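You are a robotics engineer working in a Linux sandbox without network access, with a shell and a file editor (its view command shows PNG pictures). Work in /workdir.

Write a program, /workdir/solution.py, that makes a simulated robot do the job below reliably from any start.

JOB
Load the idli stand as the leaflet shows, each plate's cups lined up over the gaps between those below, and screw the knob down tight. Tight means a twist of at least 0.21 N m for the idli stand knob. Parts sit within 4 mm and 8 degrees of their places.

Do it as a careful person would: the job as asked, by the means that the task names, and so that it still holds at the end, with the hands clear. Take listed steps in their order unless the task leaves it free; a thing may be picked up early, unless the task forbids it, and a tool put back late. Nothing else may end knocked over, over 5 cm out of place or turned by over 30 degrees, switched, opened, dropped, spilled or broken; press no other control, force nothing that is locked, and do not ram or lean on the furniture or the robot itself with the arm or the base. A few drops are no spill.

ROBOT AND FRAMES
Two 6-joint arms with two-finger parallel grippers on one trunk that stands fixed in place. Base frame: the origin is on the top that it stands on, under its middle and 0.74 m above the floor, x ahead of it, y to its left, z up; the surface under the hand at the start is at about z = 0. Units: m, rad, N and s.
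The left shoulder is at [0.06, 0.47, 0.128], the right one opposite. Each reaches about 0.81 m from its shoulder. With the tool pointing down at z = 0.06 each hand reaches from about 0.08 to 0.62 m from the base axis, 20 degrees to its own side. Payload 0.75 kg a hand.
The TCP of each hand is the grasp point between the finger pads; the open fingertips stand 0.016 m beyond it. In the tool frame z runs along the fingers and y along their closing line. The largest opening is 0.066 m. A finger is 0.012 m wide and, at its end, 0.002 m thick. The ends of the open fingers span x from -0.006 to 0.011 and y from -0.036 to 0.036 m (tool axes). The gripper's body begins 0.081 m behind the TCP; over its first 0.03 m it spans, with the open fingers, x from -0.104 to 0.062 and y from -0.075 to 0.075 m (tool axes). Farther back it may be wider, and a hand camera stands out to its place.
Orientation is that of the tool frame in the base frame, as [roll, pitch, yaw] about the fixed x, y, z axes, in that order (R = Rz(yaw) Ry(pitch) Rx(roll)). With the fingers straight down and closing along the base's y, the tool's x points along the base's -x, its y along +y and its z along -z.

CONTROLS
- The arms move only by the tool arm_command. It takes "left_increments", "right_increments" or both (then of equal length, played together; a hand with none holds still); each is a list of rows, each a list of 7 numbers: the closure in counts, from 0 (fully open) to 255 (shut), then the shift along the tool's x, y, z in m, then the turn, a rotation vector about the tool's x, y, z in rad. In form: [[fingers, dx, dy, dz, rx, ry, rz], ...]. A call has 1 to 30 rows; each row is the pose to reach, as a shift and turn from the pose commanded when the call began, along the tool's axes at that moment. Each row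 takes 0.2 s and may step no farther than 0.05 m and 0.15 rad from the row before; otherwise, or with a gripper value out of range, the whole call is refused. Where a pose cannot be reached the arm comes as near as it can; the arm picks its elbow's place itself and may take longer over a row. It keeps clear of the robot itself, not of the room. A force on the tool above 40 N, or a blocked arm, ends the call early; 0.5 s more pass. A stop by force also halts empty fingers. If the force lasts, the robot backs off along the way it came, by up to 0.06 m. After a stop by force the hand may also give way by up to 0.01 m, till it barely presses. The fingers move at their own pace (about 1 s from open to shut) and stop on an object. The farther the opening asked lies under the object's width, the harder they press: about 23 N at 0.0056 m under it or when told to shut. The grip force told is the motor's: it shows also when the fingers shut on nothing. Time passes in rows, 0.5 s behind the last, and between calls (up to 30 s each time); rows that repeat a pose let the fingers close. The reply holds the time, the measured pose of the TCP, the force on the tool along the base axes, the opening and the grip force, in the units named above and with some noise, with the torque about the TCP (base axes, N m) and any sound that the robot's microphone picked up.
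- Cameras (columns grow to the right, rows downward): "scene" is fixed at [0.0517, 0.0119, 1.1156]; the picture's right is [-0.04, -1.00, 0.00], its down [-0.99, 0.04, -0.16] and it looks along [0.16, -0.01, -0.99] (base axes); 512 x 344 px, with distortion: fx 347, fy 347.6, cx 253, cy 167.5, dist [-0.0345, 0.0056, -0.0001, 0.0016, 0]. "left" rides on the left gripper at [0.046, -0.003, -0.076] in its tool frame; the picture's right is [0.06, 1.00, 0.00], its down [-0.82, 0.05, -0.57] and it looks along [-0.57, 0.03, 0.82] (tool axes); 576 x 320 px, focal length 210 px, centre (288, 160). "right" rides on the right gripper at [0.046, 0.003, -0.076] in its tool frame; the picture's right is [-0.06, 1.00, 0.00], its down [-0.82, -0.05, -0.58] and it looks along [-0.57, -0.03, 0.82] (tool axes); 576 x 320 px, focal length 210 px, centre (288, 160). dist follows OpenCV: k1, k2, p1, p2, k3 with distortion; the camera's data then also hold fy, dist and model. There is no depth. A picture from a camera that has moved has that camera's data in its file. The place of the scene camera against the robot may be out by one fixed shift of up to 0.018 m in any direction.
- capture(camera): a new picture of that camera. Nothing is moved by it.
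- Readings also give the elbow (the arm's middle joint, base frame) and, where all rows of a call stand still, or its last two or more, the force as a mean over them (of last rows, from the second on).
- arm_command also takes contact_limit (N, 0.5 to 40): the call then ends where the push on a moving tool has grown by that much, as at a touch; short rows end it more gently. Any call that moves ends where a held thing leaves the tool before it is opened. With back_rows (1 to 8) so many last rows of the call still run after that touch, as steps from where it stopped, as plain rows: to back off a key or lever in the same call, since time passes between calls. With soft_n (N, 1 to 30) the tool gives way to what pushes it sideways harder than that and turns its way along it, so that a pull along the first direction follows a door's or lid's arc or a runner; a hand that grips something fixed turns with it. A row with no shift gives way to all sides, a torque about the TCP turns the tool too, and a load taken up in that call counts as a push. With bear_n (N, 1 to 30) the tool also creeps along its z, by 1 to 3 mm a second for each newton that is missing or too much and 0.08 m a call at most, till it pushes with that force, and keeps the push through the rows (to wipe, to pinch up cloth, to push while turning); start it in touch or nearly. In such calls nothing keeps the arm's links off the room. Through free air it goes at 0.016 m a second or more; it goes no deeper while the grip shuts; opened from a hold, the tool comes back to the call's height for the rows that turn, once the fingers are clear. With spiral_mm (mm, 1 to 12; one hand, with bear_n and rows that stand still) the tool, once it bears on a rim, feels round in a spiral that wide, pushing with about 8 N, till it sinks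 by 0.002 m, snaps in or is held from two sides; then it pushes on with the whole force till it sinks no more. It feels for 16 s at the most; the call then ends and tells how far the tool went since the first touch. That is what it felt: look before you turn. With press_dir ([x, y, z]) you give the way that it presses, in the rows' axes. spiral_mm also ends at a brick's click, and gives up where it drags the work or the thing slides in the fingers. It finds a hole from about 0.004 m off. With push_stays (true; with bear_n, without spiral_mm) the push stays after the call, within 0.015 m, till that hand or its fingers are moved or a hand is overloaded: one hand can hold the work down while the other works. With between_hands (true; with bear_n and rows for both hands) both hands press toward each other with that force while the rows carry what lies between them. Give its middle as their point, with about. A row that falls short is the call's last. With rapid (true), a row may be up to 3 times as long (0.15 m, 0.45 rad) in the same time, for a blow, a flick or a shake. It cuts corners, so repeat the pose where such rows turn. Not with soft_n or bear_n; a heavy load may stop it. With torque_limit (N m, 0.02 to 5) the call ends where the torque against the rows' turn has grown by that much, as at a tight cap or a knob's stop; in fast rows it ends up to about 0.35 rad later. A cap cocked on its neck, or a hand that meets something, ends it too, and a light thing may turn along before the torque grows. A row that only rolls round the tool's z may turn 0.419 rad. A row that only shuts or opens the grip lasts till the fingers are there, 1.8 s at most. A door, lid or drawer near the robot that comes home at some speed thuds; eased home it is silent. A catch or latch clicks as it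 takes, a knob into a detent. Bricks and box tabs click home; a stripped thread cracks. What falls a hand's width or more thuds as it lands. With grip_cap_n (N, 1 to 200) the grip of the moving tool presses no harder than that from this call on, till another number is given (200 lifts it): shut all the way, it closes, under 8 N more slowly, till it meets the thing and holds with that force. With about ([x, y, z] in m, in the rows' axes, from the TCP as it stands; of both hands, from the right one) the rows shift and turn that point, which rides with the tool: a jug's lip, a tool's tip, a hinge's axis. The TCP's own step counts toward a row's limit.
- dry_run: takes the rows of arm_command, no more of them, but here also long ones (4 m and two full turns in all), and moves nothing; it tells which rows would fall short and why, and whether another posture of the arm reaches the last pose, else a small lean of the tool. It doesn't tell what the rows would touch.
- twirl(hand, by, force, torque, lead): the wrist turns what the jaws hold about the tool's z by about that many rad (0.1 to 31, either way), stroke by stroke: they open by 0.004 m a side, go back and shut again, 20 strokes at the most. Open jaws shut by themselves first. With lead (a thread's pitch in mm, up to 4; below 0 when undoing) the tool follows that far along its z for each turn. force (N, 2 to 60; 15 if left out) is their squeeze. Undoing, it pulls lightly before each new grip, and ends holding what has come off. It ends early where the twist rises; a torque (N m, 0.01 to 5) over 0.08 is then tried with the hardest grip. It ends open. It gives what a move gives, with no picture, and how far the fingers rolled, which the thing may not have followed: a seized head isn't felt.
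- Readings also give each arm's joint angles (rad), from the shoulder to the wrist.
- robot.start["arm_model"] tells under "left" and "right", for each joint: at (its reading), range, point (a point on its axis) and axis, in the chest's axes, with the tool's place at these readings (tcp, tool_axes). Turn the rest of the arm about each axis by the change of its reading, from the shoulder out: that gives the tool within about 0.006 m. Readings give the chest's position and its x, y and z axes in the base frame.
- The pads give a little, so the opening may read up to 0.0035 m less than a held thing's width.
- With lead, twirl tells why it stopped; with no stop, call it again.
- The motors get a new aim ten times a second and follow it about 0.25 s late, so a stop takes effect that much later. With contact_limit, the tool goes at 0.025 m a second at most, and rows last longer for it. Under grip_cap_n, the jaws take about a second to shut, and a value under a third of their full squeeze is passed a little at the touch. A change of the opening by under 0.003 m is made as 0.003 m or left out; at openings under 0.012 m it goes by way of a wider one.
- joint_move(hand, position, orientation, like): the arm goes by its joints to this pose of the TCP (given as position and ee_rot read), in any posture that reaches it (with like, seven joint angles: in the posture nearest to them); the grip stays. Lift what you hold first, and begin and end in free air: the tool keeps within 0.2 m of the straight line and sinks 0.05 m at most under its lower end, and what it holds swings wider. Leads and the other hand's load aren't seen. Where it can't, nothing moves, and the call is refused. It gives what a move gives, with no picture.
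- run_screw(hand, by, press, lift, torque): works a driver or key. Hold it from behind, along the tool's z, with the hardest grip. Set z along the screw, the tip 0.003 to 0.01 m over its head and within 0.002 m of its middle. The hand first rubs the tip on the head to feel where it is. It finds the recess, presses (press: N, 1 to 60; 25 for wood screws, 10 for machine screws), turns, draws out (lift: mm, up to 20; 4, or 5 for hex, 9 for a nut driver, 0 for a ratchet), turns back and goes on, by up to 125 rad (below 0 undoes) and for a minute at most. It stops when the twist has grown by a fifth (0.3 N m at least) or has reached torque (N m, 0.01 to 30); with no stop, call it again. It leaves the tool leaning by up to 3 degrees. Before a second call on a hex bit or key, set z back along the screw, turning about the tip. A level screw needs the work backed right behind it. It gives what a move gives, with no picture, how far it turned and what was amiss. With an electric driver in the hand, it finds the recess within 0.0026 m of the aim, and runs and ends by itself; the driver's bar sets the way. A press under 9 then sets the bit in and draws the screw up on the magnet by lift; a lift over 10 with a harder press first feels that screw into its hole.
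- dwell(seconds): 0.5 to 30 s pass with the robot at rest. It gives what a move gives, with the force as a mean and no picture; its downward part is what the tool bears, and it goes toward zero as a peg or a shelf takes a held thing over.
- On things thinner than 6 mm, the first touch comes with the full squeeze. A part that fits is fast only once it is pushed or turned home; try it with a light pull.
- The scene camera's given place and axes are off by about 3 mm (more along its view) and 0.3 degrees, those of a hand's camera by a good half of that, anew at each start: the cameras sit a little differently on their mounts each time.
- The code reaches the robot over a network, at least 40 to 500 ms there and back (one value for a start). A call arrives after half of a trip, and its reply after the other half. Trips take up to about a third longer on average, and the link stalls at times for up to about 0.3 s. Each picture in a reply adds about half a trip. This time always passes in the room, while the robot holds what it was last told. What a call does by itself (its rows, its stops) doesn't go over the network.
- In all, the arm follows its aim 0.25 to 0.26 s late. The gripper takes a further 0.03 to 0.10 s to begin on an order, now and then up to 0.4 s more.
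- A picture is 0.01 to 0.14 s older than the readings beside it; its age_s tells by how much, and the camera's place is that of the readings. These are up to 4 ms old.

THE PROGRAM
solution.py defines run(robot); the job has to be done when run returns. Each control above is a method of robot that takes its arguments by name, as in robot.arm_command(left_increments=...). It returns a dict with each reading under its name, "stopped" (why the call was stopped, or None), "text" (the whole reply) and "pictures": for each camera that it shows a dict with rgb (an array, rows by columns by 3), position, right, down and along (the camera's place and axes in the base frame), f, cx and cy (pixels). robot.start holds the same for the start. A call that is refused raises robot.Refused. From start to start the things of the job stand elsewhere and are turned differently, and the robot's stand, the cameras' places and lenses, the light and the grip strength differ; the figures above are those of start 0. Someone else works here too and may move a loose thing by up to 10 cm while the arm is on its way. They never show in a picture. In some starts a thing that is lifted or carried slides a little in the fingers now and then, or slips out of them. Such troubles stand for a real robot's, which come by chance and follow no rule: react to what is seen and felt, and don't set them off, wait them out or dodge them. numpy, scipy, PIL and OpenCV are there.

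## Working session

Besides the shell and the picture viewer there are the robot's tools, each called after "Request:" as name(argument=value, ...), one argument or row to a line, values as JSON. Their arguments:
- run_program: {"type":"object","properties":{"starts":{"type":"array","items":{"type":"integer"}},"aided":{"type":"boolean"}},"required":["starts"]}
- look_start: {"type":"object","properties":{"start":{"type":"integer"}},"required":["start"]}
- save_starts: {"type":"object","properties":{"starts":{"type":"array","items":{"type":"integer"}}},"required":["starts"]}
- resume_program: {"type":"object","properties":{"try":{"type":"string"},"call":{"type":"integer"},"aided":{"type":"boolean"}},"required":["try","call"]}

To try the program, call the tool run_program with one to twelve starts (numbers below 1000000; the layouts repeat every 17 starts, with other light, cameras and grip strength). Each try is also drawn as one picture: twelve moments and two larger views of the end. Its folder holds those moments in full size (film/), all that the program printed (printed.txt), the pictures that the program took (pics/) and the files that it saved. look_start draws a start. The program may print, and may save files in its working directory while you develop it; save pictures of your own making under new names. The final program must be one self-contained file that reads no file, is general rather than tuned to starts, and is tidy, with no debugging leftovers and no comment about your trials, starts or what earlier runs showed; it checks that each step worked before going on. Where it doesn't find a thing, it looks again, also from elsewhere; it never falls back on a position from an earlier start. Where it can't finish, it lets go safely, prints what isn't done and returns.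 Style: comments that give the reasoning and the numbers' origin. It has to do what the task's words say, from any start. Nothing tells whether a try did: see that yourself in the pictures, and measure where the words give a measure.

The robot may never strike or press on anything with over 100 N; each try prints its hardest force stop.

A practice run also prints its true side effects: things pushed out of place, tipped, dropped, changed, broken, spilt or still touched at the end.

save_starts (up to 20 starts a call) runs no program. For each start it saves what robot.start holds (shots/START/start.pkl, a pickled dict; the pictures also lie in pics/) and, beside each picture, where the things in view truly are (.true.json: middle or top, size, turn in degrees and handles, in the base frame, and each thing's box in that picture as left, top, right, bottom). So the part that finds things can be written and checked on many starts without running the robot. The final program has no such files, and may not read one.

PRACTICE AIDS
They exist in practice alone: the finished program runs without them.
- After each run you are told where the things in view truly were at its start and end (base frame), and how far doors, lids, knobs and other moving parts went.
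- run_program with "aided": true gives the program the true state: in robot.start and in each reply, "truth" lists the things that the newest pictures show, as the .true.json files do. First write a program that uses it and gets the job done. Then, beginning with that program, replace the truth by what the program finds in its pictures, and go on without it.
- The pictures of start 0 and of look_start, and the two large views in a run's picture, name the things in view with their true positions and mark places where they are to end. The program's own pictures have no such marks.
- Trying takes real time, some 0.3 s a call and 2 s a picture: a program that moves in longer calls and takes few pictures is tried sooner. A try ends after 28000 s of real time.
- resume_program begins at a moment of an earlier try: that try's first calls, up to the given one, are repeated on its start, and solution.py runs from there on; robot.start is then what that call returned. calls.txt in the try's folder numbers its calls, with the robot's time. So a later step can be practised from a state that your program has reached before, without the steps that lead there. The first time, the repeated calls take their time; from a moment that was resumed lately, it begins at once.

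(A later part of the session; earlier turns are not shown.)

```bash
cd /workdir && sed -n 1196,1770p solution.py | head -c 29000
```

```text
class Job(Scene):
    FAIR, NARROW = 0.5, 0.3     # grades of merit
    # Farther than this from the shoulder, an upright hand over the rod has the arm nearly straight.
    KNOB_REACH = 0.505
    # Offsets tried if a bore misses the rod. The chamfers take up 2.3 mm, so these leave no gap. Their x is toward
    # the shoulder, which comes first: a soft arm that bears on the rod's tip gives way outward.
    SEARCH = np.vstack([np.zeros(3), 2.5 * MM * unit(np.array([0, 60, -60, 180, 120, -120]) * DEG),
                        5 * MM * unit(np.arange(10) * 36 * DEG)])
    ROLL = 2.4     # the knob is turned between this and its negative; the wrist's stops are at 3.05
    # The stand alone slips round at under 0.2 N m. This push adds half as much again, and the pads still hold it.
    PRESS = 7.0
    # 0.21 N m is asked for. The fingers and the stand give way at about 0.33.
    TWIST, LEAST_TWIST, WRIST_FRICTION = 0.26, 0.24, 0.035
    HOVER = 0.045     # so high, the fingers clear all that lies on the table
    PATIENCE = 20     # steps for one part, of which a mishap takes two

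    def __init__(self, robot):
        super().__init__(robot)
        self.checked = 0         # so many parts have been seen on their seats
        self.tight = False
        self.bearing = False     # whether the knob has been felt to bear on the collar
        self.barred = []         # tool poses at which taking or leaving a thing has failed

    # ---- choosing
    def gap_yaw(self, level):
        """The yaw that puts a plate's cups over the gaps below. The lowest plate is set square to the robot."""
        return self.world.yaw(self.stack[level - 2]) + QUARTER / 2 if level > 1 else 0.0

    def best_seat(self, arm, level, grip):
        """Merit and pose of the best way to hold a part on its seat, given its pose in the tool frame."""
        kind = ORDER[level]
        yaws = self.gap_yaw(level) + np.arange(4) * QUARTER if kind == "plate" else ALL_ROUND
        poses = [upright(self.rod + UP * SEATS[level], yaw) for yaw in yaws]
        return self.room().best_hold(arm.chain, kind, grip, poses)

    def best_way(self, thing, foot, room, leans=(LEAN,), headings=None, arms=None, level=None):
        """The best way to take a thing that rests on `foot`; with `level`, such that it can go on to that seat."""
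        ways = []
        for arm, lean in product(arms or self.arms, leans):
            onward = 1.0 if level is None else None
            for heading in yaw_of(foot) + np.arange(48) * 7.5 * DEG if headings is None else headings:
                tool = grasp(thing.kind, foot[:3, 3], heading, lean, thing.tilt)
                merit = room.merit(arm.chain, tool, thing.kind) - any(alike(tool, other) for other in self.barred)
                if merit > 0:
                    if onward is None or thing.kind == "plate" and level is not None:
                        onward = self.best_seat(arm, level, inverse(tool) @ foot)[0]
                    merit = 0.9 * min(merit, onward) + 0.1 * min(max(merit, onward), 2 * min(merit, onward))
                    # A plate's hub is narrowest 22.5 degrees from the cups. Held otherwise, it may turn in the fingers.
                    if thing.kind == "plate" and abs(wrap(heading - yaw_of(foot) - 22.5 * DEG, 45 * DEG)) > DEG:
                        merit *= 0.6
                ways.append(Way(merit, arm, heading, lean))
        return max(ways, key=lambda way: way.merit)

    def way_to_right(self, thing, foot, room):
        """The best way to take a toppled part such that leaning the hand over will right it, and the yaw to give it."""
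        swing, options = thing.tilt - next_tilt(thing.tilt), []
        # Any yaw will do for a knob that is upside down, and either end of a spacer.
        for yaw in yaw_of(foot) + ALL_ROUND[::1 if thing.tilt == np.pi else 12 if thing.kind == "spacer" else 24]:
            for heading, lean in ((yaw, MIDDLE_LEAN - swing / 2), (yaw + np.pi, MIDDLE_LEAN + swing / 2)):
                options.append((self.best_way(thing, foot, room, [lean], [heading]), yaw))
        return max(options, key=lambda option: option[0].merit)

    def turns(self):
        """The loose parts with their levels, in order. Those nearest to the stand go first, while there is room."""
        waiting = {kind: self.loose(kind) for kind in ORDER}
        return [(waiting[kind].pop(0), level) for level, kind in enumerate(ORDER)
                if level >= len(self.stack) and waiting[kind]]

    def way_to_seat(self, thing, level, foot=None):
        """The best way to take an upright part when its turn has come."""
        gone = [other for other, its_level in self.turns() if its_level < level or other.index == thing.index]
        room = self.room(level, gone)
        foot = self.world.foot(thing) if foot is None else foot
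        return self.best_way(thing, foot, room, [LEAN * (thing.kind != "knob")], level=level)

    def free_spot(self, thing, level, arm, grip, tilt, least=0.1):
        """The nearest foot on which a hand with this grip can leave the thing so tilted, and take it on from there.

        If there is none of fair merit, one above `least` will do.
        """
        room, left, rest = self.room(len(self.stack), [thing]), copy.copy(thing), resting(thing.kind, tilt)
        left.tilt = tilt
        spots = np.array([[x, y, 0] for x in np.arange(0.09, 0.43, 0.03) for y in np.arange(-0.36, 0.37, 0.03)])
        spots = spots[(room.free_radius(spots) > RADIUS[thing.kind] + 0.025)
                      & (np.linalg.norm(spots - self.rod, axis=1) > 0.19)]
        cost = np.linalg.norm(spots - self.world.place(thing), axis=1)
        if not self.surveyed:     # after a mishap the stand may be up to 10 cm from where it was
            cost += 3 * np.maximum(0.29 - np.linalg.norm(spots - self.rod, axis=1), 0)
        for tool in self.barred:
            cost += np.linalg.norm((spots - tool[:3, 3])[:, :2], axis=1) < 0.06
        best = None
        for spot in spots[np.argsort(cost)]:
            feet = [upright(spot, yaw) for yaw in ALL_ROUND]
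            feet = [foot for foot in feet if not tilt or self.way_to_right(left, foot, room)[0].merit > self.FAIR]
            merit, foot = room.best_hold(arm.chain, thing.kind, grip @ inverse(rest), feet)
            if merit > least and not tilt:
                merit = min(merit, self.way_to_seat(left, level, foot).merit)
            if merit > self.FAIR:
                return foot
            if merit > least:
                best, least = foot, merit
        return best

    def knob_reach(self, places):
        return np.min([np.linalg.norm((places - arm.chain.shoulder)[..., :2], axis=-1) for arm in self.arms], axis=0)

    def spot_for_stand(self):
        """Where the stand had best be for screwing the knob on: within 36 mm of its place, unless that won't do."""
        shifts = np.arange(0, 0.14, 4 * MM)[:, None, None] * unit(np.arange(36) * 10 * DEG)
        spots = self.rod + shifts.reshape(-1, 3)
        moved, reach = np.linalg.norm(spots - self.rod, axis=1), self.knob_reach(spots) - self.KNOB_REACH
        cost = np.maximum(reach, 0) + 10 * np.maximum(reach - 0.018, 0) + 0.1 * moved + 2 * np.maximum(moved - 0.036, 0)
        blocked = self.room().free_radius(spots) < RADIUS["plate" if self.plates() else "stand"] + 8 * MM
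        for thing in self.loose():
            # A plate on the stand must not reach far over one on the table, and the hand needs room at a small part.
            apart = np.linalg.norm(spots - self.world.place(thing), axis=1)
            blocked |= apart < 0.16 * (thing.kind == "plate")
            cost += 0.4 * np.maximum(0.11 - apart, 0)
        return spots[np.argmin(cost + (blocked & (moved > 0)))]

    # ---- handling
    def hover(self, thing, way):
        """Brings the open hand over the pose in which it would hold the thing."""
        tool = grasp(thing.kind, self.world.place(thing) + UP * self.HOVER, way.heading, way.lean, thing.tilt)
        self.hand_over(way.arm)
        way.arm.opening = Arm.FULL_OPENING
        way.arm.move(aloft(tool), polar=True)
        self.watch_stand(way.arm)
        way.arm.move(tool)

    def close_on(self, thing, way):
        world, arm, kind = self.world, way.arm, thing.kind

        def above(rise):
            return grasp(kind, world.place(thing) + UP * rise, way.heading, way.lean, thing.tilt)

        self.barred.append(above(0))     # unless it succeeds
        self.hover(thing, way)
        self.confirm(arm, thing)
        arm.opening = GRIP_WIDTH[kind] + PLAY
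        arm.settle(above(0.022), 2 * MM, 3 * MM)
        arm.step(above(0.012))
        self.confirm(arm, thing)
        arm.step(above(0.006))
        arm.step(above(0.0025))
        if max(arm.settle(above(0), 1.2 * MM, 1.5 * MM, 6)) > 2.2 * MM:
            raise Mishap(f"the fingers did not get round the {kind}")
        arm.fingers(0.0)
        if not arm.fits(thing):
            raise Mishap(f"the fingers did not close on the {kind}")
        self.barred.pop()

    def take(self, thing, way):
        self.close_on(thing, way)
        self.astray.add(thing.kind)
        if thing.tilt:     # the pads have squared it up
            self.world.turn_to(thing, way.heading + QUARTER * round((self.world.yaw(thing) - way.heading) / QUARTER))
        way.arm.held, way.arm.grip = thing, inverse(way.arm.camera) @ self.world.pose(thing)

    def lift(self, arm):
        tool = shifted(arm.tool, UP * 0.012)
        arm.step(tool)
        # It must rise clear of the plates on the stand.
        away = (arm.part[:3, 3] - self.rod) * [1, 1, 0]
        need = (RADIUS["plate"] + RADIUS[arm.held.kind] + 0.025) * bool(self.plates())
        tool = shifted(tool, away * max(need / np.linalg.norm(away) - 1, 0) + UP * 0.02)
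        arm.move(tool)
        self.check_grip(arm)
        arm.rise()

    def check_grip(self, arm):
        """Makes sure that the part is still held, and finds how it lies in the fingers now."""
        if not arm.fits(arm.held):
            raise Mishap(f"the {arm.held.kind} is no longer in the fingers")
        if arm.held.tilt:
            return     # the fingers hide too much of its silhouette
        view, _ = self.look(arm)
        support, grip = refit(view, arm.held, arm.grip, inverse(arm.camera) @ arm.tool)
        if support > 0.35:     # a held part shows 0.5 to 0.9 of its outline
            arm.grip = grip
        elif self.surveyed:     # after a mishap it has to be put down, however it lies
            raise Mishap(f"the {arm.held.kind} does not lie as it should in the fingers")

    def let_go(self, arm):
        """Opens the fingers and raises them just over the thing."""
        kind, arm.held = arm.held.kind, None
        arm.fingers(GRIP_WIDTH[kind] + PLAY)
        arm.move(shifted(arm.tool, UP * 0.025))
        arm.fingers(Arm.FULL_OPENING)

    def lower(self, arm, pose):
        """Brings the held thing down to this pose on the table, however it lies in the fingers."""
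        def at(height):
            return arm.holding(shifted(pose, UP * height))

        if arm.held is not self.stand:
            arm.move(aloft(at(0)), polar=True)
            if self.surveyed:
                self.watch_stand(arm)
            arm.move(at(0.03))
            self.check_grip(arm)
            arm.step(at(0.015))
        for height in (8 * MM, 3 * MM):
            arm.step(at(height))
        arm.settle(at(0), 3 * MM, tries=3)

    def set_down(self, arm, foot):
        thing, rest = arm.held, resting(arm.held.kind, arm.held.tilt)
        self.barred.append(arm.holding(foot @ rest))     # unless it succeeds
        self.lower(arm, foot @ rest)
        self.barred.pop()
        foot = arm.part @ inverse(rest)
        self.world.put(thing, [*foot[:2, 3], 0, yaw_of(foot)], [2 * MM, 2 * MM, 0.1 * MM, 0.05])
        self.let_go(arm)
        if self.surveyed and not thing.tilt:
            self.confirm(arm, thing)
            self.astray.discard(thing.kind)
        arm.rise()

    def relocate(self, thing, level, way, tilt, least=0.1):
        """Takes a part that way and leaves it so tilted on a free spot. Tells whether there was one."""
        tool = grasp(thing.kind, self.world.place(thing), way.heading, way.lean, thing.tilt)
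        foot = self.free_spot(thing, level, way.arm, inverse(tool) @ self.world.pose(thing), tilt, least)
        if foot is not None:
            self.take(thing, way)
            self.lift(way.arm)
            toppled, thing.tilt = bool(thing.tilt), tilt
            self.set_down(way.arm, foot)
            thing.doubtful = toppled     # it may have rolled, or fallen over again
        return foot is not None

    def move_aside(self, thing, level, least, margin=6 * MM):
        """Takes a part as it lies to where the hand will get at it, by a way with more merit than `least`, if any."""
        room, foot = self.room(len(self.stack), [thing]), self.world.foot(thing)
        room.margin = margin
        # The pads go on either side of a toppled part, or on its two ends if it lies level.
        headings = yaw_of(foot) + ALL_ROUND[::6 if thing.tilt == QUARTER else 12] if 0 < thing.tilt < np.pi else None
        leans = [LEAN] if thing.kind == "plate" else [LEAN, 0.0, FAR_LEAN, BACK_LEAN]
        ways = [self.best_way(thing, foot, room, [lean], headings, [arm]) for arm, lean in product(self.arms, leans)]
        ways.sort(key=lambda way: -way.merit * (1.0 if way.lean == LEAN else 0.6))
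        return any(way.merit > least and self.relocate(thing, level, way, thing.tilt, least) for way in ways)

    def stand_up(self, thing, level):
        """Rights a toppled part, or else brings it to where that can be done. Tells whether there was a way."""
        way, yaw = self.way_to_right(thing, self.world.foot(thing), self.room(len(self.stack), [thing]))
        self.world.turn_to(thing, yaw)
        righted = way.merit > 0 and self.relocate(thing, level, way, next_tilt(thing.tilt))
        return righted or self.move_aside(thing, level, 0)

    def make_room(self, thing, level):
        """For a part that no hand gets at: moves a neighbour away, or else comes closer to things than usual."""
        for other, its_level in self.turns():
            gap = self.world.apart(other, self.world.place(thing)) - RADIUS[other.kind] - RADIUS[thing.kind]
            if other is not thing and gap < 0.022 and self.move_aside(other, its_level, 0):
                return
        if not self.move_aside(thing, level, 0, margin=0.0):
            raise Mishap(f"the {thing.kind} cannot be reached")

    def examine(self, thing):
        """Looks from close by, and from two sides, how a part lies that may have toppled."""
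        world, views, headings, thing.tilt = self.world, [], None, 0.0
        for _ in range(2):
            raised = shifted(world.foot(thing), UP * self.HOVER)
            way = self.best_way(thing, raised, self.room(len(self.stack)), [LEAN], headings)
            if way.merit > 0:
                self.hover(thing, way)
                views.append(self.look(way.arm)[0])
                way.arm.rise()
            headings = way.heading + np.array([-120, -105, -90, -75, 75, 90, 105, 120]) * DEG
        score, thing.tilt, foot = posture(world, views, thing.kind, world.place(thing))
        world.put(thing, [*foot[:2, 3], 0, yaw_of(foot)], [2 * MM, 2 * MM, 0.1 * MM, 0.07 * (0 < thing.tilt < np.pi)])
        thing.doubtful = False
        if score < -3:     # a half hidden spacer scores 2 or more, the bare table under -10
            world.things.remove(thing)

    def shift_stand(self, spot):
        way = self.best_way(self.stand, frame(self.rod), self.room())
        arm = way.arm
        self.take(self.stand, way)
        arm.step(shifted(arm.tool, UP * 8 * MM))
        self.lower(arm, upright(spot, yaw_of(arm.part)))
        self.stand_moved(arm.part[:3, 3] - self.rod)
        self.let_go(arm)
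        self.inspect(arm, self.marker)

    def inspect(self, arm, thing):
        """From a hand that is over the stand: looks, backs off and looks again. The thing must show."""
        seen = self.look(arm)[1]
        arm.rise()
        arm.move(drawn_back(arm.tool, 0.08))
        if thing not in seen + self.look(arm)[1]:
            raise Mishap(f"the {thing.kind} is not seen on the stand")

    def sink(self, arm, poses, slack=1.5 * MM):
        """Goes down through the poses, unless it stalls more than `slack` over one. Tells whether it got there."""
        for pose in poses:
            left = [np.inf] * 3
            while left[-1] > slack:
                if left[-1] > left[-3] - 0.5 * MM:     # two steps have gained nothing
                    return False
                arm.step(pose)
                left.append((arm.tool - pose)[2, 3])
        return True

    def on_rod(self, arm):
        """A function that gives the tool pose for the held part at a height on the rod, turned as it is to end."""
        merit, seat = self.best_seat(arm, len(self.stack), inverse(arm.tool) @ arm.part)
        if merit <= 0:
            raise Mishap(f"the {arm.held.kind} has slid too far in the fingers")
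        return lambda height: arm.holding(frame(self.rod + UP * height, seat[:3, :3]))

    def thread(self, arm):
        """Brings the held part's bore onto the rod. Returns `on_rod`'s function, with the offset that did it."""
        kind, centred, aside = arm.held.kind, self.on_rod(arm), self.SEARCH[0]
        over = HEIGHT["stand"] - HUB_FROM * (kind == "plate")     # where the bore meets the rod's tip

        def at(height):
            return shifted(centred(height), aside)

        arm.move(drawn_back(aloft(at(over + 16 * MM)), 0.11), polar=True)
        self.check_grip(arm)
        self.watch_stand(arm)
        arm.move(aloft(at(over + 16 * MM)))
        arm.step(at(over + 14 * MM))
        for aside in carry(spin(2, np.arctan2(*(arm.chain.shoulder - self.rod)[1::-1])), self.SEARCH):
            self.check_grip(arm)
            arm.step(at(over + 9 * MM))
            arm.step(at(over + 5 * MM))
            self.check_grip(arm)
            arm.settle(at(over + 3 * MM), along=1.5 * MM)
            depths = (0, 2 * MM, COUNTERBORE - MM) if kind == "knob" else (0, 3 * MM, 7 * MM)
            if self.sink(arm, [at(over - depth) for depth in depths]):
                arm.held.mounted = True
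                return at
            arm.move(at(over + 12 * MM))
        raise Mishap(f"the {kind} did not find the rod")

    def seat(self, arm, at):
        """Guides a threaded part down to its seat and leaves it there."""
        thing, level = arm.held, len(self.stack)
        # At the lowest seat the hand's housing would meet the rod's tip, so that spacer drops the last bit.
        housing = carry(at(SEATS[level]), HOUSING)
        end = SEATS[level] + max(HEIGHT["stand"] - housing[:, 2].min(), 0.5 * MM)
        for _ in range(4):
            heights = np.arange(arm.part[2, 3] - 8 * MM, end + 7 * MM, -14 * MM)
            self.sink(arm, (at(height) for height in (*heights, end + 4 * MM)), 3 * MM)
            # If the hand was stopped, the part may have slid in the fingers and be down already.
            self.check_grip(arm)
            if arm.part[2, 3] < end + 7 * MM:
                break
        else:
            raise Mishap(f"the {thing.kind} did not go down the rod")
        self.sink(arm, [at(end + 2 * MM), at(end)])     # what is left of that, it slides by itself
        self.stacked(thing, yaw_of(arm.part))
        self.let_go(arm)
        self.inspect(arm, thing)
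        self.checked = len(self.stack)

    def stacked(self, thing, yaw):
        height = HEIGHT["stand"] - COUNTERBORE if thing.kind == "knob" else SEATS[len(self.stack)]
        self.world.loosen([self.stand] + self.stack, [1.5 * MM, 1.5 * MM, 0, 0.01])
        self.world.put(thing, [*self.rod[:2], height, yaw], [0.4 * MM, 0.4 * MM, 0.7 * MM, 0.04], self.stand)
        self.stack.append(thing)
        thing.mounted = True
        self.cover()

    def cover(self):
        """Notes how far up the top part hides the things below it."""
        *below, top = [self.stand] + self.stack
        top.covered = 0.0
        for thing in below:
            thing.covered = self.world.place(top)[2] + HEIGHT[top.kind]

    def check_top(self):
        """After a mishap at the rod: looks whether the last part is on it. If not, it has to be found again."""
        thing = self.stack[-1]
        way = self.best_way(thing, self.world.pose(thing), self.room())
        self.hover(thing, way)
        if not self.shows(way.arm, thing):
            self.stack.pop()
            self.cover()
            self.surveyed = False
        self.checked = len(self.stack)
        way.arm.rise()

    def turn_plate(self):
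        """Lifts the top plate just off its seat and puts it back with its cups over the gaps."""
        plate = self.stack.pop()
        way = self.best_way(plate, self.world.pose(plate), self.room(without=[plate]), level=len(self.stack))
        self.stack.append(plate)
        self.take(plate, way)
        self.stack.pop()
        way.arm.step(shifted(way.arm.tool, UP * 5 * MM))
        self.seat(way.arm, self.on_rod(way.arm))

    def sight_rod(self, arm):
        """Looks at the stand from the posture in which the hand will come with a plate that hides it."""
        self.hand_over(arm)
        heading = np.arctan2(*(self.rod - arm.chain.shoulder)[1::-1])
        arm.move(drawn_back(aloft(grasp("spacer", self.rod, heading, LEAN)), 0.08), polar=True)
        self.confirm(arm, self.marker)

    # ---- the knob
    def try_knob(self, arm):
        """Makes sure by a push and a short turn that the held knob is on the rod: else it would fall when let go."""
        arm.press(self.PRESS)
        arm.roll(0.8)
        sunk = HEIGHT["stand"] - COUNTERBORE - arm.part[2, 3]
        arm.press(-self.PRESS)
        # A knob that has met the rod's tip off centre swings between the pads and lets the hand down by 2 cm.
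        # One that rests on its thread rides up in them by 3 mm at most.
        if sunk > 8 * MM:
            arm.held.mounted = False
            raise Mishap("the knob has not gone onto the rod")

    def follow_stand(self, arm):
        """Turning the knob walks the stand by a millimetre or two. Returns the angle that it has turned clockwise."""
        yaw = self.world.yaw(self.marker)
        self.world.loosen([self.stand] + self.stack, [2 * MM, 2 * MM, 0, 0.05])
        self.world.loosen(self.stack[-1:], [0, 0, 0.5 * MM, 0])
        self.confirm(arm, self.marker)
        return yaw - self.world.yaw(self.marker)

    def stroke(self, arm):
        """Turns the gripped knob as far as the wrist goes or till it resists, and lets go. Returns the twist felt."""
        twists = [0.0, 0.0]
        arm.press(self.PRESS)
        while arm.rolled < self.ROLL - 0.05 and np.mean(twists[-2:]) < self.TWIST:
            # Once the knob bears on the collar, its twist grows by 0.04 N m in a tenth of a radian.
            self.bearing |= min(twists[-2:]) > 0.11
            bearing = self.bearing or twists[-1] > 0.08
            arm.roll(min(0.1 if bearing else 0.4, self.ROLL - arm.rolled))
            twists.append(arm.twist - self.WRIST_FRICTION)
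            # More turning is no use once the stand goes round too or the knob works out of the fingers.
            if not arm.fits(self.stack[-1]) or bearing and self.follow_stand(arm) > 2.5 * DEG:
                break
        arm.press(-self.PRESS)
        arm.fingers(GRIP_WIDTH["knob"] + 1.3 * PLAY)
        self.follow_stand(arm)
        return np.convolve(twists, [0.5, 0.5]).max()     # two readings together, for their noise of 0.02 N m

    def screw_down(self, arm):
        """With the fingers shut on the knob: runs it down stroke by stroke, and tightens it."""
        knob, world, home = self.stack[-1], self.world, self.rod
        for _ in range(16):     # it takes 8 strokes: the pitch is 1.25 mm
            twist = self.stroke(arm)
            seated = world.place(knob)[2] < SEATS[-1] + 2.5 * MM
            if twist > self.LEAST_TWIST:
                break
            # Back by whole eighths of a turn, at which the knob's flats meet the pads again.
            arm.roll(-np.pi / 4 * int((arm.rolled + self.ROLL) / (np.pi / 4)), 0.4)
            self.confirm(arm, knob)
            # A grip that is off centre walks the stand, so it is put off centre toward where the stand was.
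            spot = self.rod + np.clip(0.3 * (home - self.rod), -1.2 * MM, 1.2 * MM)
            tool = grasp("knob", spot + UP * world.place(knob)[2], heading_of(arm.tool), 0.0)
            # The last step goes down, so that the joints' friction takes nothing from the push.
            arm.step(shifted(tool, UP * 3 * MM))
            arm.settle(tool, along=1.5 * MM, tries=4)
            arm.fingers(0.0)
            if not arm.fits(knob):
                raise Mishap("the fingers did not close on the knob")
        else:
            raise Mishap("the knob did not get tight")
        if not seated:
            raise Mishap("the knob binds above the collar")
        self.tight = True
        arm.fingers(Arm.FULL_OPENING)
        arm.rise()

    # ---- the whole
    def advance(self):
        """Does the next thing that needs doing."""
        level, world = len(self.stack), self.world
        if not self.surveyed or any(thing.misses > 2 for thing in self.loose() + [self.marker]):
            return self.survey()
        if self.checked < level:
            return self.check_top()
        if level == len(ORDER):
            way = self.best_way(self.stack[-1], world.pose(self.stack[-1]), self.room(), [0.0])
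            self.close_on(self.stack[-1], way)
            return self.screw_down(way.arm)
        if level > 2 and ORDER[level - 1] == "plate":
            # Half the 8 degrees allowed: the rest is for the measurement and the tightening.
            if abs(wrap(world.yaw(self.stack[-1]) - self.gap_yaw(level - 1), QUARTER)) > 4 * DEG:
                return self.turn_plate()
        if level < 9 and self.knob_reach(self.rod) > self.KNOB_REACH + 0.012:
            spot = self.spot_for_stand()
            if np.linalg.norm(spot - self.rod) > 8 * MM:
                return self.shift_stand(spot)
        for thing, its_level in self.turns():
            if thing.doubtful:
                return self.examine(thing)
            if thing.tilt:
                if self.stand_up(thing, its_level):
                    return
            elif thing.kind != "plate":
                merit = self.way_to_seat(thing, its_level).merit
                # A little under fair, or else a part that was just put on a fair spot might be moved again.
                if merit < self.FAIR - 0.1 and self.move_aside(thing, its_level, max(merit + 0.2, 0)):
                    return
        parts = self.loose(ORDER[level])
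        if not parts:
            raise Mishap(f"no {ORDER[level]} was found")
        options = [(self.way_to_seat(thing, level), thing) for thing in parts if not thing.tilt]
        options = [(way, thing) for way, thing in options if way.merit > 0]
        if not options:
            return self.make_room(parts[0], level)
        way, thing = max(options, key=lambda option: min(option[0].merit, self.NARROW))
        arm = way.arm
        if thing.kind == "plate":
            self.sight_rod(arm)
        self.take(thing, way)
        self.lift(arm)
        at = self.thread(arm)
        if thing.kind == "knob":
            self.try_knob(arm)
            self.stacked(thing, 0.0)
            arm.held = None
            return self.screw_down(arm)
        self.seat(arm, at)

    def recover(self):
        """Empties the hands without harm and gets them clear, so that everything can be looked for again."""
        self.surveyed = False
        for arm in self.arms:
            thing = arm.held
            if thing and thing.mounted:
                self.stacked(thing, yaw_of(arm.part))
            elif thing and thing is not self.stand and arm.fits(thing):
                arm.rise()
                level = ORDER.index(thing.kind, len(self.stack))
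                foot = self.free_spot(thing, level, arm, inverse(arm.tool) @ arm.part, thing.tilt)
                self.set_down(arm, self.world.foot(thing) if foot is None else foot)
            arm.held = None
            arm.fingers(max(arm.opening, min(arm.width + PLAY, Arm.FULL_OPENING)))
            arm.rise()

    def work(self):
        """Goes on step by step. After a mishap it clears the hands and looks for everything again."""
        steps, shaken = Counter(), False
        while not self.tight and steps[len(self.stack)] < self.PATIENCE:
            steps[len(self.stack)] += 1
            try:
                if shaken:
                    self.recover()
                    shaken = False
                self.advance()
            except Mishap as mishap:
                print(f"Trying again: {mishap}.")
               
```

```bash
cd /workdir && cat dev/build.sh; ls dev src; cat runs/045_start219/pics/998_right.json | head -30; grep -l "twist" runs/0[23]*/printed.txt | wc -l; grep -h -m12 "twist" runs/034_start1*/printed.txt | head -40
```

```text
#!/bin/bash
# build.sh [extra files...]: dev build; build.sh final: clean build
cd /workdir
if [ "$1" = final ]; then cat src/[0a-y]_*.py > solution.py; else cat src/[0a-y]_*.py "$@" dev/wrap.py > solution.py; fi
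python -m py_compile solution.py && wc -l solution.py
dev:
base0.py
build.sh
close.py
crop.py
ctx.sh
drops.py
dry.py
dry2.py
dry3.py
ed.py
final_037.py
final_045.py
fingers.py
fit0.py
jt.py
jt2.py
kp.py
kp2.py
lib.py
mast.py
mast2.py
mont.py
off.py
ov.py
plan.py
sheet.py
show.py
sol_012.py
src_012
src_025
src_027
src_030
src_032
src_034
src_037
stat.py
sum.sh
t1.py
t10.py
t11.py
t12.py
t13.py
t14.py
t15.py
t16.py
t2.py
t3.py
t4.py
t5.py
t6.py
t7.py
t8.py
t9.py
tq.py
tr.py
wrap.py
x1.py
x2.py
x3.py
x4.py
x5.py
x6.py
x7.py
x8.py

src:
0_doc.py
a_geom.py
b_see.py
c_arm.py
d_find.py
e_plan.py
f_scene.py
g_job.py
{"position": [0.2906, -0.0543, 0.2539], "right": [-0.9971, 0.0404, -0.0638], "down": [-0.0005, 0.8417, 0.5399], "along": [0.0755, 0.5384, -0.8393], "f": 210.5, "cx": 288.0, "cy": 160.0, "age_s": 0.036}0
```

```bash
cd /workdir && ls runs | awk -F_ '{c[$1]++} END{for(k in c) print k, c[k]}' | sort | tr '\n' ';'; grep -n "#DEV\|# DEV\|LOG\|log(" src/g_job.py | head -50
```

```text
002 1;003 1;004 1;005 1;006 3;007 1;008 1;009 1;010 1;011 1;012 1;013 1;014 1;015 4;016 1;017 1;018 1;019 1;020 1;021 1;022 4;023 12;024 1;025 8;026 12;027 12;028 6;029 6;030 6;031 8;032 1;033 12;034 12;035 12;036 2;037 12;038 1;039 1;040 1;041 1;042 1;043 1;044 1;045 12;
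```

```bash
cd /workdir && cat dev/wrap.py; cat dev/tq.py; cat dev/stat.py; cat dev/x8.py; ls runs/035_* | head -30
```

```text
# ======================================================================== development wrapper
import pickle, time, traceback, os
np.set_printoptions(precision=2, suppress=True, linewidth=220)
KIND={'idli stand':'stand','plate spacer':'spacer','filled idli plate':'plate','locking collar':'collar','idli stand knob':'knob'}
LOG=open('trace.txt','w'); REC=[]; ST={'n':0,'pic':0,'t':0,'truth':[],'mis':[]}
def L(*a): print(f"[{ST['n']} {ST['t']:.0f}]",*a,file=LOG,flush=True)
class Proxy:
    def __init__(s,r): s.r=r; s.start=r.start; s.Refused=r.Refused; REC.append(('start',{},r.start))
    def __getattr__(s,name):
        def call(**kw):
            ST['n']+=1
            try: out=getattr(s.r,name)(**kw)
            except s.r.Refused as e:
                L('REFUSED',name,e); REC.append((name,kw,str(e))); raise
            ST['t']=out.get('time',ST['t'])
            if out.get('truth'): ST['truth']=out['truth']
            o=dict(out)
            if o.get('pictures'): o['pictures']={c:{**p,'rgb':cv2.imencode('.png',p['rgb'])[1]} for c,p in o['pictures'].items()}
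            REC.append((name,kw,o))
            extra=[l for l in out.get('text','').split('\n') if not l.startswith(('left','right','chest','time','stops so far'))]
            if name!='capture' and any(extra): L('TEXT',name,extra)
            return out
        return call
def hook(cls,name,after=None,before=None):
    f=getattr(cls,name)
    def g(*a,**k):
        if before: before(*a,**k)
        r=f(*a,**k)
        if after: after(r,*a,**k)
        return r
    setattr(cls,name,g)
def F(arm): return np.array(arm.reply[arm.side+'_contact_force'])
def TR(kind,near=None):
    T=[t for t in ST['truth'] if KIND.get(t['name'])==kind]
    if not T: return ''
    t=min(T,key=lambda t:np.linalg.norm(np.array(t['centre'])-near)) if near is not None else T[0]
    return f"<{kind} {t['centre'][:2]} z{t['foot_top_z'][0]} y{t['yaw']} t{t['tilt']}>"
def HT(arm): return TR(arm.held.kind,arm.part[:3,3]+UP*HEIGHT[arm.held.kind]/2) if arm.held else ''
def _step(r,arm,tool): t=arm.tool; L('  step',arm.side[0],'z %.1f'%(tool[2,3]*1e3),'miss',(t-tool)[:3,3]*1e3,turn_vector(t[:3,:3]@tool[:3,:3].T)/DEG,'F',F(arm),'w %.1f'%(arm.width*1e3),HT(arm))
hook(Arm,'step',_step)
hook(Arm,'move',lambda r,arm,*t,**k: L(' move',arm.side[0],t[-1][:3,3]*1e3,'miss',(arm.tool-t[-1])[:3,3]*1e3,'q',arm.chain.joints(arm.read),HT(arm)))
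hook(Arm,'fingers',lambda r,arm,o: L(' fingers',arm.side[0],'%.3f'%o,'w %.1f'%(arm.width*1e3),'f',arm.reply[arm.side+'_finger_force']))
def _roll(ok,arm,angle,*a,**k):
    r=arm.reply; s=arm.side; rod=ST['job'].rod
    T=sorted([t for t in ST['truth'] if np.hypot(t['centre'][0]-rod[0],t['centre'][1]-rod[1])<.03 and t['name']!='plate spacer'],key=lambda t:t['foot_top_z'][0])
    L(' roll %.2f'%angle,ok,(arm.tool[:3,3]*1e3).round(1),F(arm),'T',r[s+'_ft_torque'][2],'w',r[s+'_width'],'q5',r[s+'_joint angles'][-1],'aim %.3f'%arm.chain.joints(arm.aim)[5],' | '.join(f"{KIND[t['name']][:2]} {t['centre'][:2] if t['name']=='idli stand' else t['foot_top_z'][0]} y{t['yaw']:.0f}"+(f" t{t['tilt']}" if t['tilt'] else '') for t in T))
hook(Arm,'roll',_roll)
def overlay(view,rgb,cs,label,sc=1.5):
    im=cv2.resize(rgb[:,:,::-1],None,fx=sc,fy=sc,interpolation=cv2.INTER_CUBIC)
    for c,col in cs:
        if len(c.rows):
            for u in c.lay(np.zeros(6))[0]: cv2.circle(im,tuple(int(x) for x in np.round(((u+.5)*sc-.5)*8)),5,col,-1,cv2.LINE_AA,3)
    im=np.ascontiguousarray(im[::-1,::-1]); cv2.putText(im,label,(5,18),0,.6,(0,255,255),2); return im
_vi=View.__init__
def _view(s,picture,*a,**k): _vi(s,picture,*a,**k); s.rgb=picture['rgb']; s.n=ST['n']; ST['view']=s
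View.__init__=_view
os.makedirs('ov',exist_ok=True)
_obs=World.observe
def obs(W,view,things):
    job=ST['job']; t0=W.true(view.side,view.read,view.load)[0]; P0=[W.place(t) for t in things]
    seen,miss=_obs(W,view,things)
    if not hasattr(view,'ov'):
        t1=W.true(view.side,view.read,view.load)[0]; cam=W.camera(view)
        def nm(t):
            c=Contour(view,t,inverse(cam)@W.pose(t))
            if len(c.rows): align([c],np.eye(6)*1e-12)
            d=np.linalg.norm(W.place(t)-P0[things.index(t)])*1e3
            return t.kind[:2]+'*'*t.mounted+'%.0f'%(c.support*100)+('(%.1f)'%d if d>0.7 else '')
        L(' look' if W is job.world else ' watch',view.side[0],'dtool',(t1-t0)[:3,3]*1e3,'seen',' '.join(map(nm,seen)),'missed',' '.join(map(nm,miss)))
        view.ov=[(Contour(view,t,inverse(cam)@W.pose(t)),(0,255,0) if t in seen else (0,0,255)) for t in seen+miss]
        cv2.imwrite(f'ov/{view.n:04d}.jpg',overlay(view,view.rgb,view.ov,f'{view.n} {view.side} L{len(job.stack)}'))
    return seen,miss
World.observe=obs
_cg=Job.check_grip
def cg(job,arm,*a,**k):
    g0=arm.grip; n0=ST['n']
    try: return _cg(job,arm,*a,**k)
    finally:
        if arm.held and ST['n']>n0:
            view=ST['view']; c=Contour(view,arm.held,arm.grip); d=inverse(g0)@arm.grip
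            align([c],np.eye(6)*1e-12); inh=inverse(arm.tool)@arm.camera@arm.grip
            L(' grip',arm.held.kind,'d',d[:3,3]*1e3,turn_vector(d[:3,:3])/DEG,'support %.2f n %d'%(c.support,len(c.rows)),'in tool',inh[:3,3]*1e3,'axis',inh[:3,2],'w %.1f'%(arm.width*1e3),'tilt %.1f'%(np.arccos(min(arm.part[2,2],1))/DEG),HT(arm))
            cv2.imwrite(f'ov/{view.n:04d}.jpg',overlay(view,view.rgb,getattr(view,'ov',[])+[(c,(255,0,255))],f'{view.n} {arm.side} L{len(job.stack)} grip'))
Job.check_grip=cg
def state(job):
    W=job.world
    L('STATE',' | '.join(f"{t.kind}{'*'*(t in job.stack)} {(W.place(t)*1e3).round(1)} {W.yaw(t)/DEG%(360 if t.tilt else 90):.1f}"+(f' T{t.tilt/DEG:.0f}' if t.tilt else '')+'?'*bool(t.doubtful) for t in W.things))
    if ST['truth']: L('TRUTH',' | '.join(f"{KIND[t['name']]} {t['centre'][:2]} {t['foot_top_z'][0]} y{t['yaw']%90} t{t['tilt']}" for t in ST['truth'] if t['name'] in KIND))
def save(job,tag):
    rs=[a.robot for a in job.arms]
    for a in job.arms: a.robot=None; a.reply={k:v for k,v in a.reply.items() if k!='pictures'}
    pickle.dump(({k:v for k,v in job.__dict__.items() if k not in('world','arms','parked','stand','stack')},
        {k:v for k,v in job.world.__dict__.items() if k not in('chains','things')},{s:c.__dict__ for s,c in job.world.chains.items()},[t.__dict__ for t in job.world.things],
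        [{**{k:v for k,v in a.__dict__.items() if k not in('world','chain','held')},'held':job.world.things.index(a.held) if a.held else None} for a in job.arms],
        [job.arms.index(a) for a in job.parked],job.world.things.index(job.stand) if job.stand else None,[job.world.things.index(t) for t in job.stack]),open(f'state_{ST["n"]:04d}_{tag}.pkl','wb'))
    for a,r in zip(job.arms,rs): a.robot=r
def restore(robot,blob):
    J,Wd,C,T,A,P,S,K=pickle.loads(blob)
    def mk(cls,d): o=cls.__new__(cls); o.__dict__.update(d); return o
    W=mk(World,Wd); W.chains={s:mk(Chain,d) for s,d in C.items()}; W.things=[mk(Thing,{**Thing(d['kind'],0).__dict__,**d}) for d in T]
    job=mk(Job,J); job.world=W; job.arms=[mk(Arm,{**d,'robot':robot,'world':W,'chain':W.chains[d['side']],'held':None if d['held'] is None else W.things[d['held']]}) for d in A]
    job.parked=[job.arms[k] for k in P]; job.stand=None if S is None else W.things[S]; job.stack=[W.things[k] for k in K]; ST['job']=job
    return job
hook(Scene,'__init__',None,lambda job,r: ST.update(job=job))
for n in ('survey','seat','shift_stand','set_down'): hook(Job,n,lambda r,job,*a,**k: state(job),lambda job,*a,n=n,**k: L(n.upper(),len(job.stack),*([a[0]*1e3] if n=='shift_stand' else [a[1][:3,3]*1e3,'yaw %.0f tilt %.0f'%(yaw_of(a[1])/DEG,a[0].held.tilt/DEG)] if n=='set_down' else [])))
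hook(Arm,'press',lambda r,arm,n: L(' press',n,'above %.1f'%((arm.part[2,3]-HEIGHT['stand']+COUNTERBORE)*1e3) if arm.held else '',HT(arm)), lambda arm,n: L(' before press',n,'above %.1f'%((arm.part[2,3]-HEIGHT['stand']+COUNTERBORE)*1e3),HT(arm)) if arm.held else None)
hook(Job,'thread',None,lambda job,*a: L('THREAD',len(job.stack)))
hook(Job,'screw_down',lambda r,job,*a,**k: state(job),lambda job,*a: (L('SCREW'),save(job,'screw')))
hook(Job,'advance',None,lambda job,*a: save(job,'advance') if len(job.stack) in(9,) or not job.surveyed and job.stand else None)
hook(Job,'close_on',None,lambda job,thing,way,*a,**k: L('TAKE',len(job.stack),way.arm.side,thing.kind,job.world.place(thing)*1e3,'heading %.0f lean %.0f merit %.2f'%(wrap(way.heading)/DEG,way.lean/DEG,way.merit)))
hook(Job,'stroke',lambda r,job,arm,*a: L('STROKE twist %.3f knob'%r,job.world.place(job.stack[-1])*1e3,'yaw %.1f'%(job.world.yaw(job.marker)/DEG)))
hook(Job,'examine',lambda r,job,t: L('EXAMINED',t.kind,job.world.place(t)*1e3,'tilt %.0f yaw %.0f'%(t.tilt/DEG,job.world.yaw(t)/DEG),'kept' if t in job.world.things else 'REMOVED',TR(t.kind,job.world.place(t))),lambda job,t: (L('EXAMINE',t.kind,job.world.place(t)*1e3),save(job,'examine')))
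for n in ('stand_up','move_aside','make_room'): hook(Job,n,lambda r,job,t,*a,n=n,**k: L(n.upper(),'done',r,TR(t.kind,job.world.place(t)),'cpu %.0f'%time.process_time()),lambda job,t,*a,n=n,**k: (L(n.upper(),t.kind,job.world.place(t)*1e3,'tilt %.0f'%(t.tilt/DEG),'cpu %.0f'%time.process_time()),save(job,n) if n=='stand_up' else None))
_post=posture
def posture(*a):
    r=_post(*a); L('POSTURE score %.1f tilt %.0f views %d'%(r[0],r[1]/DEG,len(a[1]))); return r
hook(Job,'recover',None,lambda job: (L('RECOVER'),state(job),save(job,'recover')))
hook(Mishap,'__init__',lambda r,s,*a: (L('MISHAP',*a),ST['mis'].append(f"{ST['n']}:{a[0][:60]}")))
_run=globals().get('run') or (lambda robot: Job(robot).work())
def run(robot):
    t0=time.time()
    try: _run(Proxy(robot))
    except SystemExit: pass
    except Exception: L(traceback.format_exc()); print(traceback.format_exc()[-300:])
    L('END real %.0f cpu %.0f'%(time.time()-t0,time.process_time())); pickle.dump(REC,open('rec.pkl','wb'))
    print('calls',ST['n'],'t',ST['t'],'level',len(ST['job'].stack),'tight',ST['job'].tight)
import pickle,sys,glob
exec(''.join(open(f).read() for f in sorted(glob.glob('/workdir/src/[a-c]_*.py'))))
R=pickle.load(open(glob.glob(f'runs/{sys.argv[1]}*/rec.pkl')[0],'rb'))
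for n in range(int(sys.argv[2]),int(sys.argv[3])+1):
    name,kw,o=R[n]
    if name!='arm_command': continue
    s='left' if 'left_increments' in kw else 'right'
    if abs(kw[s+'_increments'][-1][6])<.05: continue
    rd=read_pose(o,s); T=np.array(o[s+'_ft_torque']); t={x['name']:x['yaw'] for x in o.get('truth',[])}
    print(n,'%.2f'%kw[s+'_increments'][-1][6],'Tz %.2f'%T[2],'along %.3f'%(-T@rd[:3,2]),'w',o[s+'_width'],'f',o[s+'_finger_force'],'rel',(t.get('idli stand knob',0)-t.get('idli stand',0))%360,'st',t.get('idli stand'))
import sys,glob,re
for f in sorted(glob.glob(f'/workdir/runs/{sys.argv[1]}*/trace.txt')):
    L=open(f).read().split('\n'); att=[]; on=False; mis=[]; last=''
    for l in L:
        if 'THREAD' in l: on=True; att.append([l.split()[-1],0])
        elif 'SEAT' in l or 'SCREW' in l or 'MISHAP' in l: on=False
        elif on and ' grip ' in l: att[-1][1]+=1
        if 'TAKE' in l or 'THREAD' in l or 'SEAT' in l or 'SCREW' in l or 'SET_DOWN' in l: last=' '.join(l.split()[2:6])
        if 'MISHAP' in l: mis.append(l.split()[0][1:]+':'+last[:22]+'>'+l.split('MISHAP')[1][1:34])
    tw=[float(l.split()[4]) for l in L if 'STROKE' in l]
    print(f.split('/')[-2],'retries',' '.join(f'L{a}x{(n-1)//2}' for a,n in att if n>3),'| moves',sum('SET_DOWN' in l for l in L),sum('SHIFT_STAND' in l for l in L),'| strokes',len(tw),tw[-2:],mis)

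def run(robot):
    import glob
    for f in sorted(glob.glob('/workdir/runs/035_*/state_*advance.pkl')):
        job=restore(robot,open(f,'rb').read())
        if len(job.stack)==9 and any(np.allclose(a.reply['left_position']+a.reply['right_position'],robot.start['left_position']+robot.start['right_position'],atol=3e-4) and abs(a.reply['time']-robot.start['time'])<1 for a in job.arms): break
    else: return print('no state')
    knob=job.loose('knob')[0]; way=job.way_to_seat(knob,9); arm=way.arm
    job.take(knob,way); job.lift(arm); out=[]
    for k in range(16):
        job.SEARCH=np.array([(3.5 if k<8 else 5)*MM*unit((k*135+22*(k>=8))*DEG)])
        try:
            job.thread(arm); job.try_knob(arm); res='ACCEPT'
        except Mishap as m: res='miss' if 'find' in str(m) else str(m)
        t=[t for t in ST['truth'] if KIND.get(t['name'])=='knob']; out.append(f"{res} z{t[0]['foot_top_z'][0]} t{t[0]['tilt']}" if t else res); L('RESULT',k,out[-1])
        if res=='ACCEPT': arm.roll(-0.8); arm.held.mounted=False
        elif res!='miss': break
        arm.rise()
    print(out)
runs/035_start111:
calls.txt
film
film.png
ov
pics
printed.txt
rec.pkl
solution.py
state_0404_recover.pkl
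state_0407_advance.pkl
state_0593_advance.pkl
state_0627_screw.pkl
state_0832_recover.pkl
trace.txt

runs/035_start112:
calls.txt
film
film.png
ov
pics
printed.txt
rec.pkl
solution.py
state_0481_recover.pkl
state_0484_advance.pkl
state_0612_advance.pkl
state_0642_screw.pkl
state_0855_recover.pkl
```

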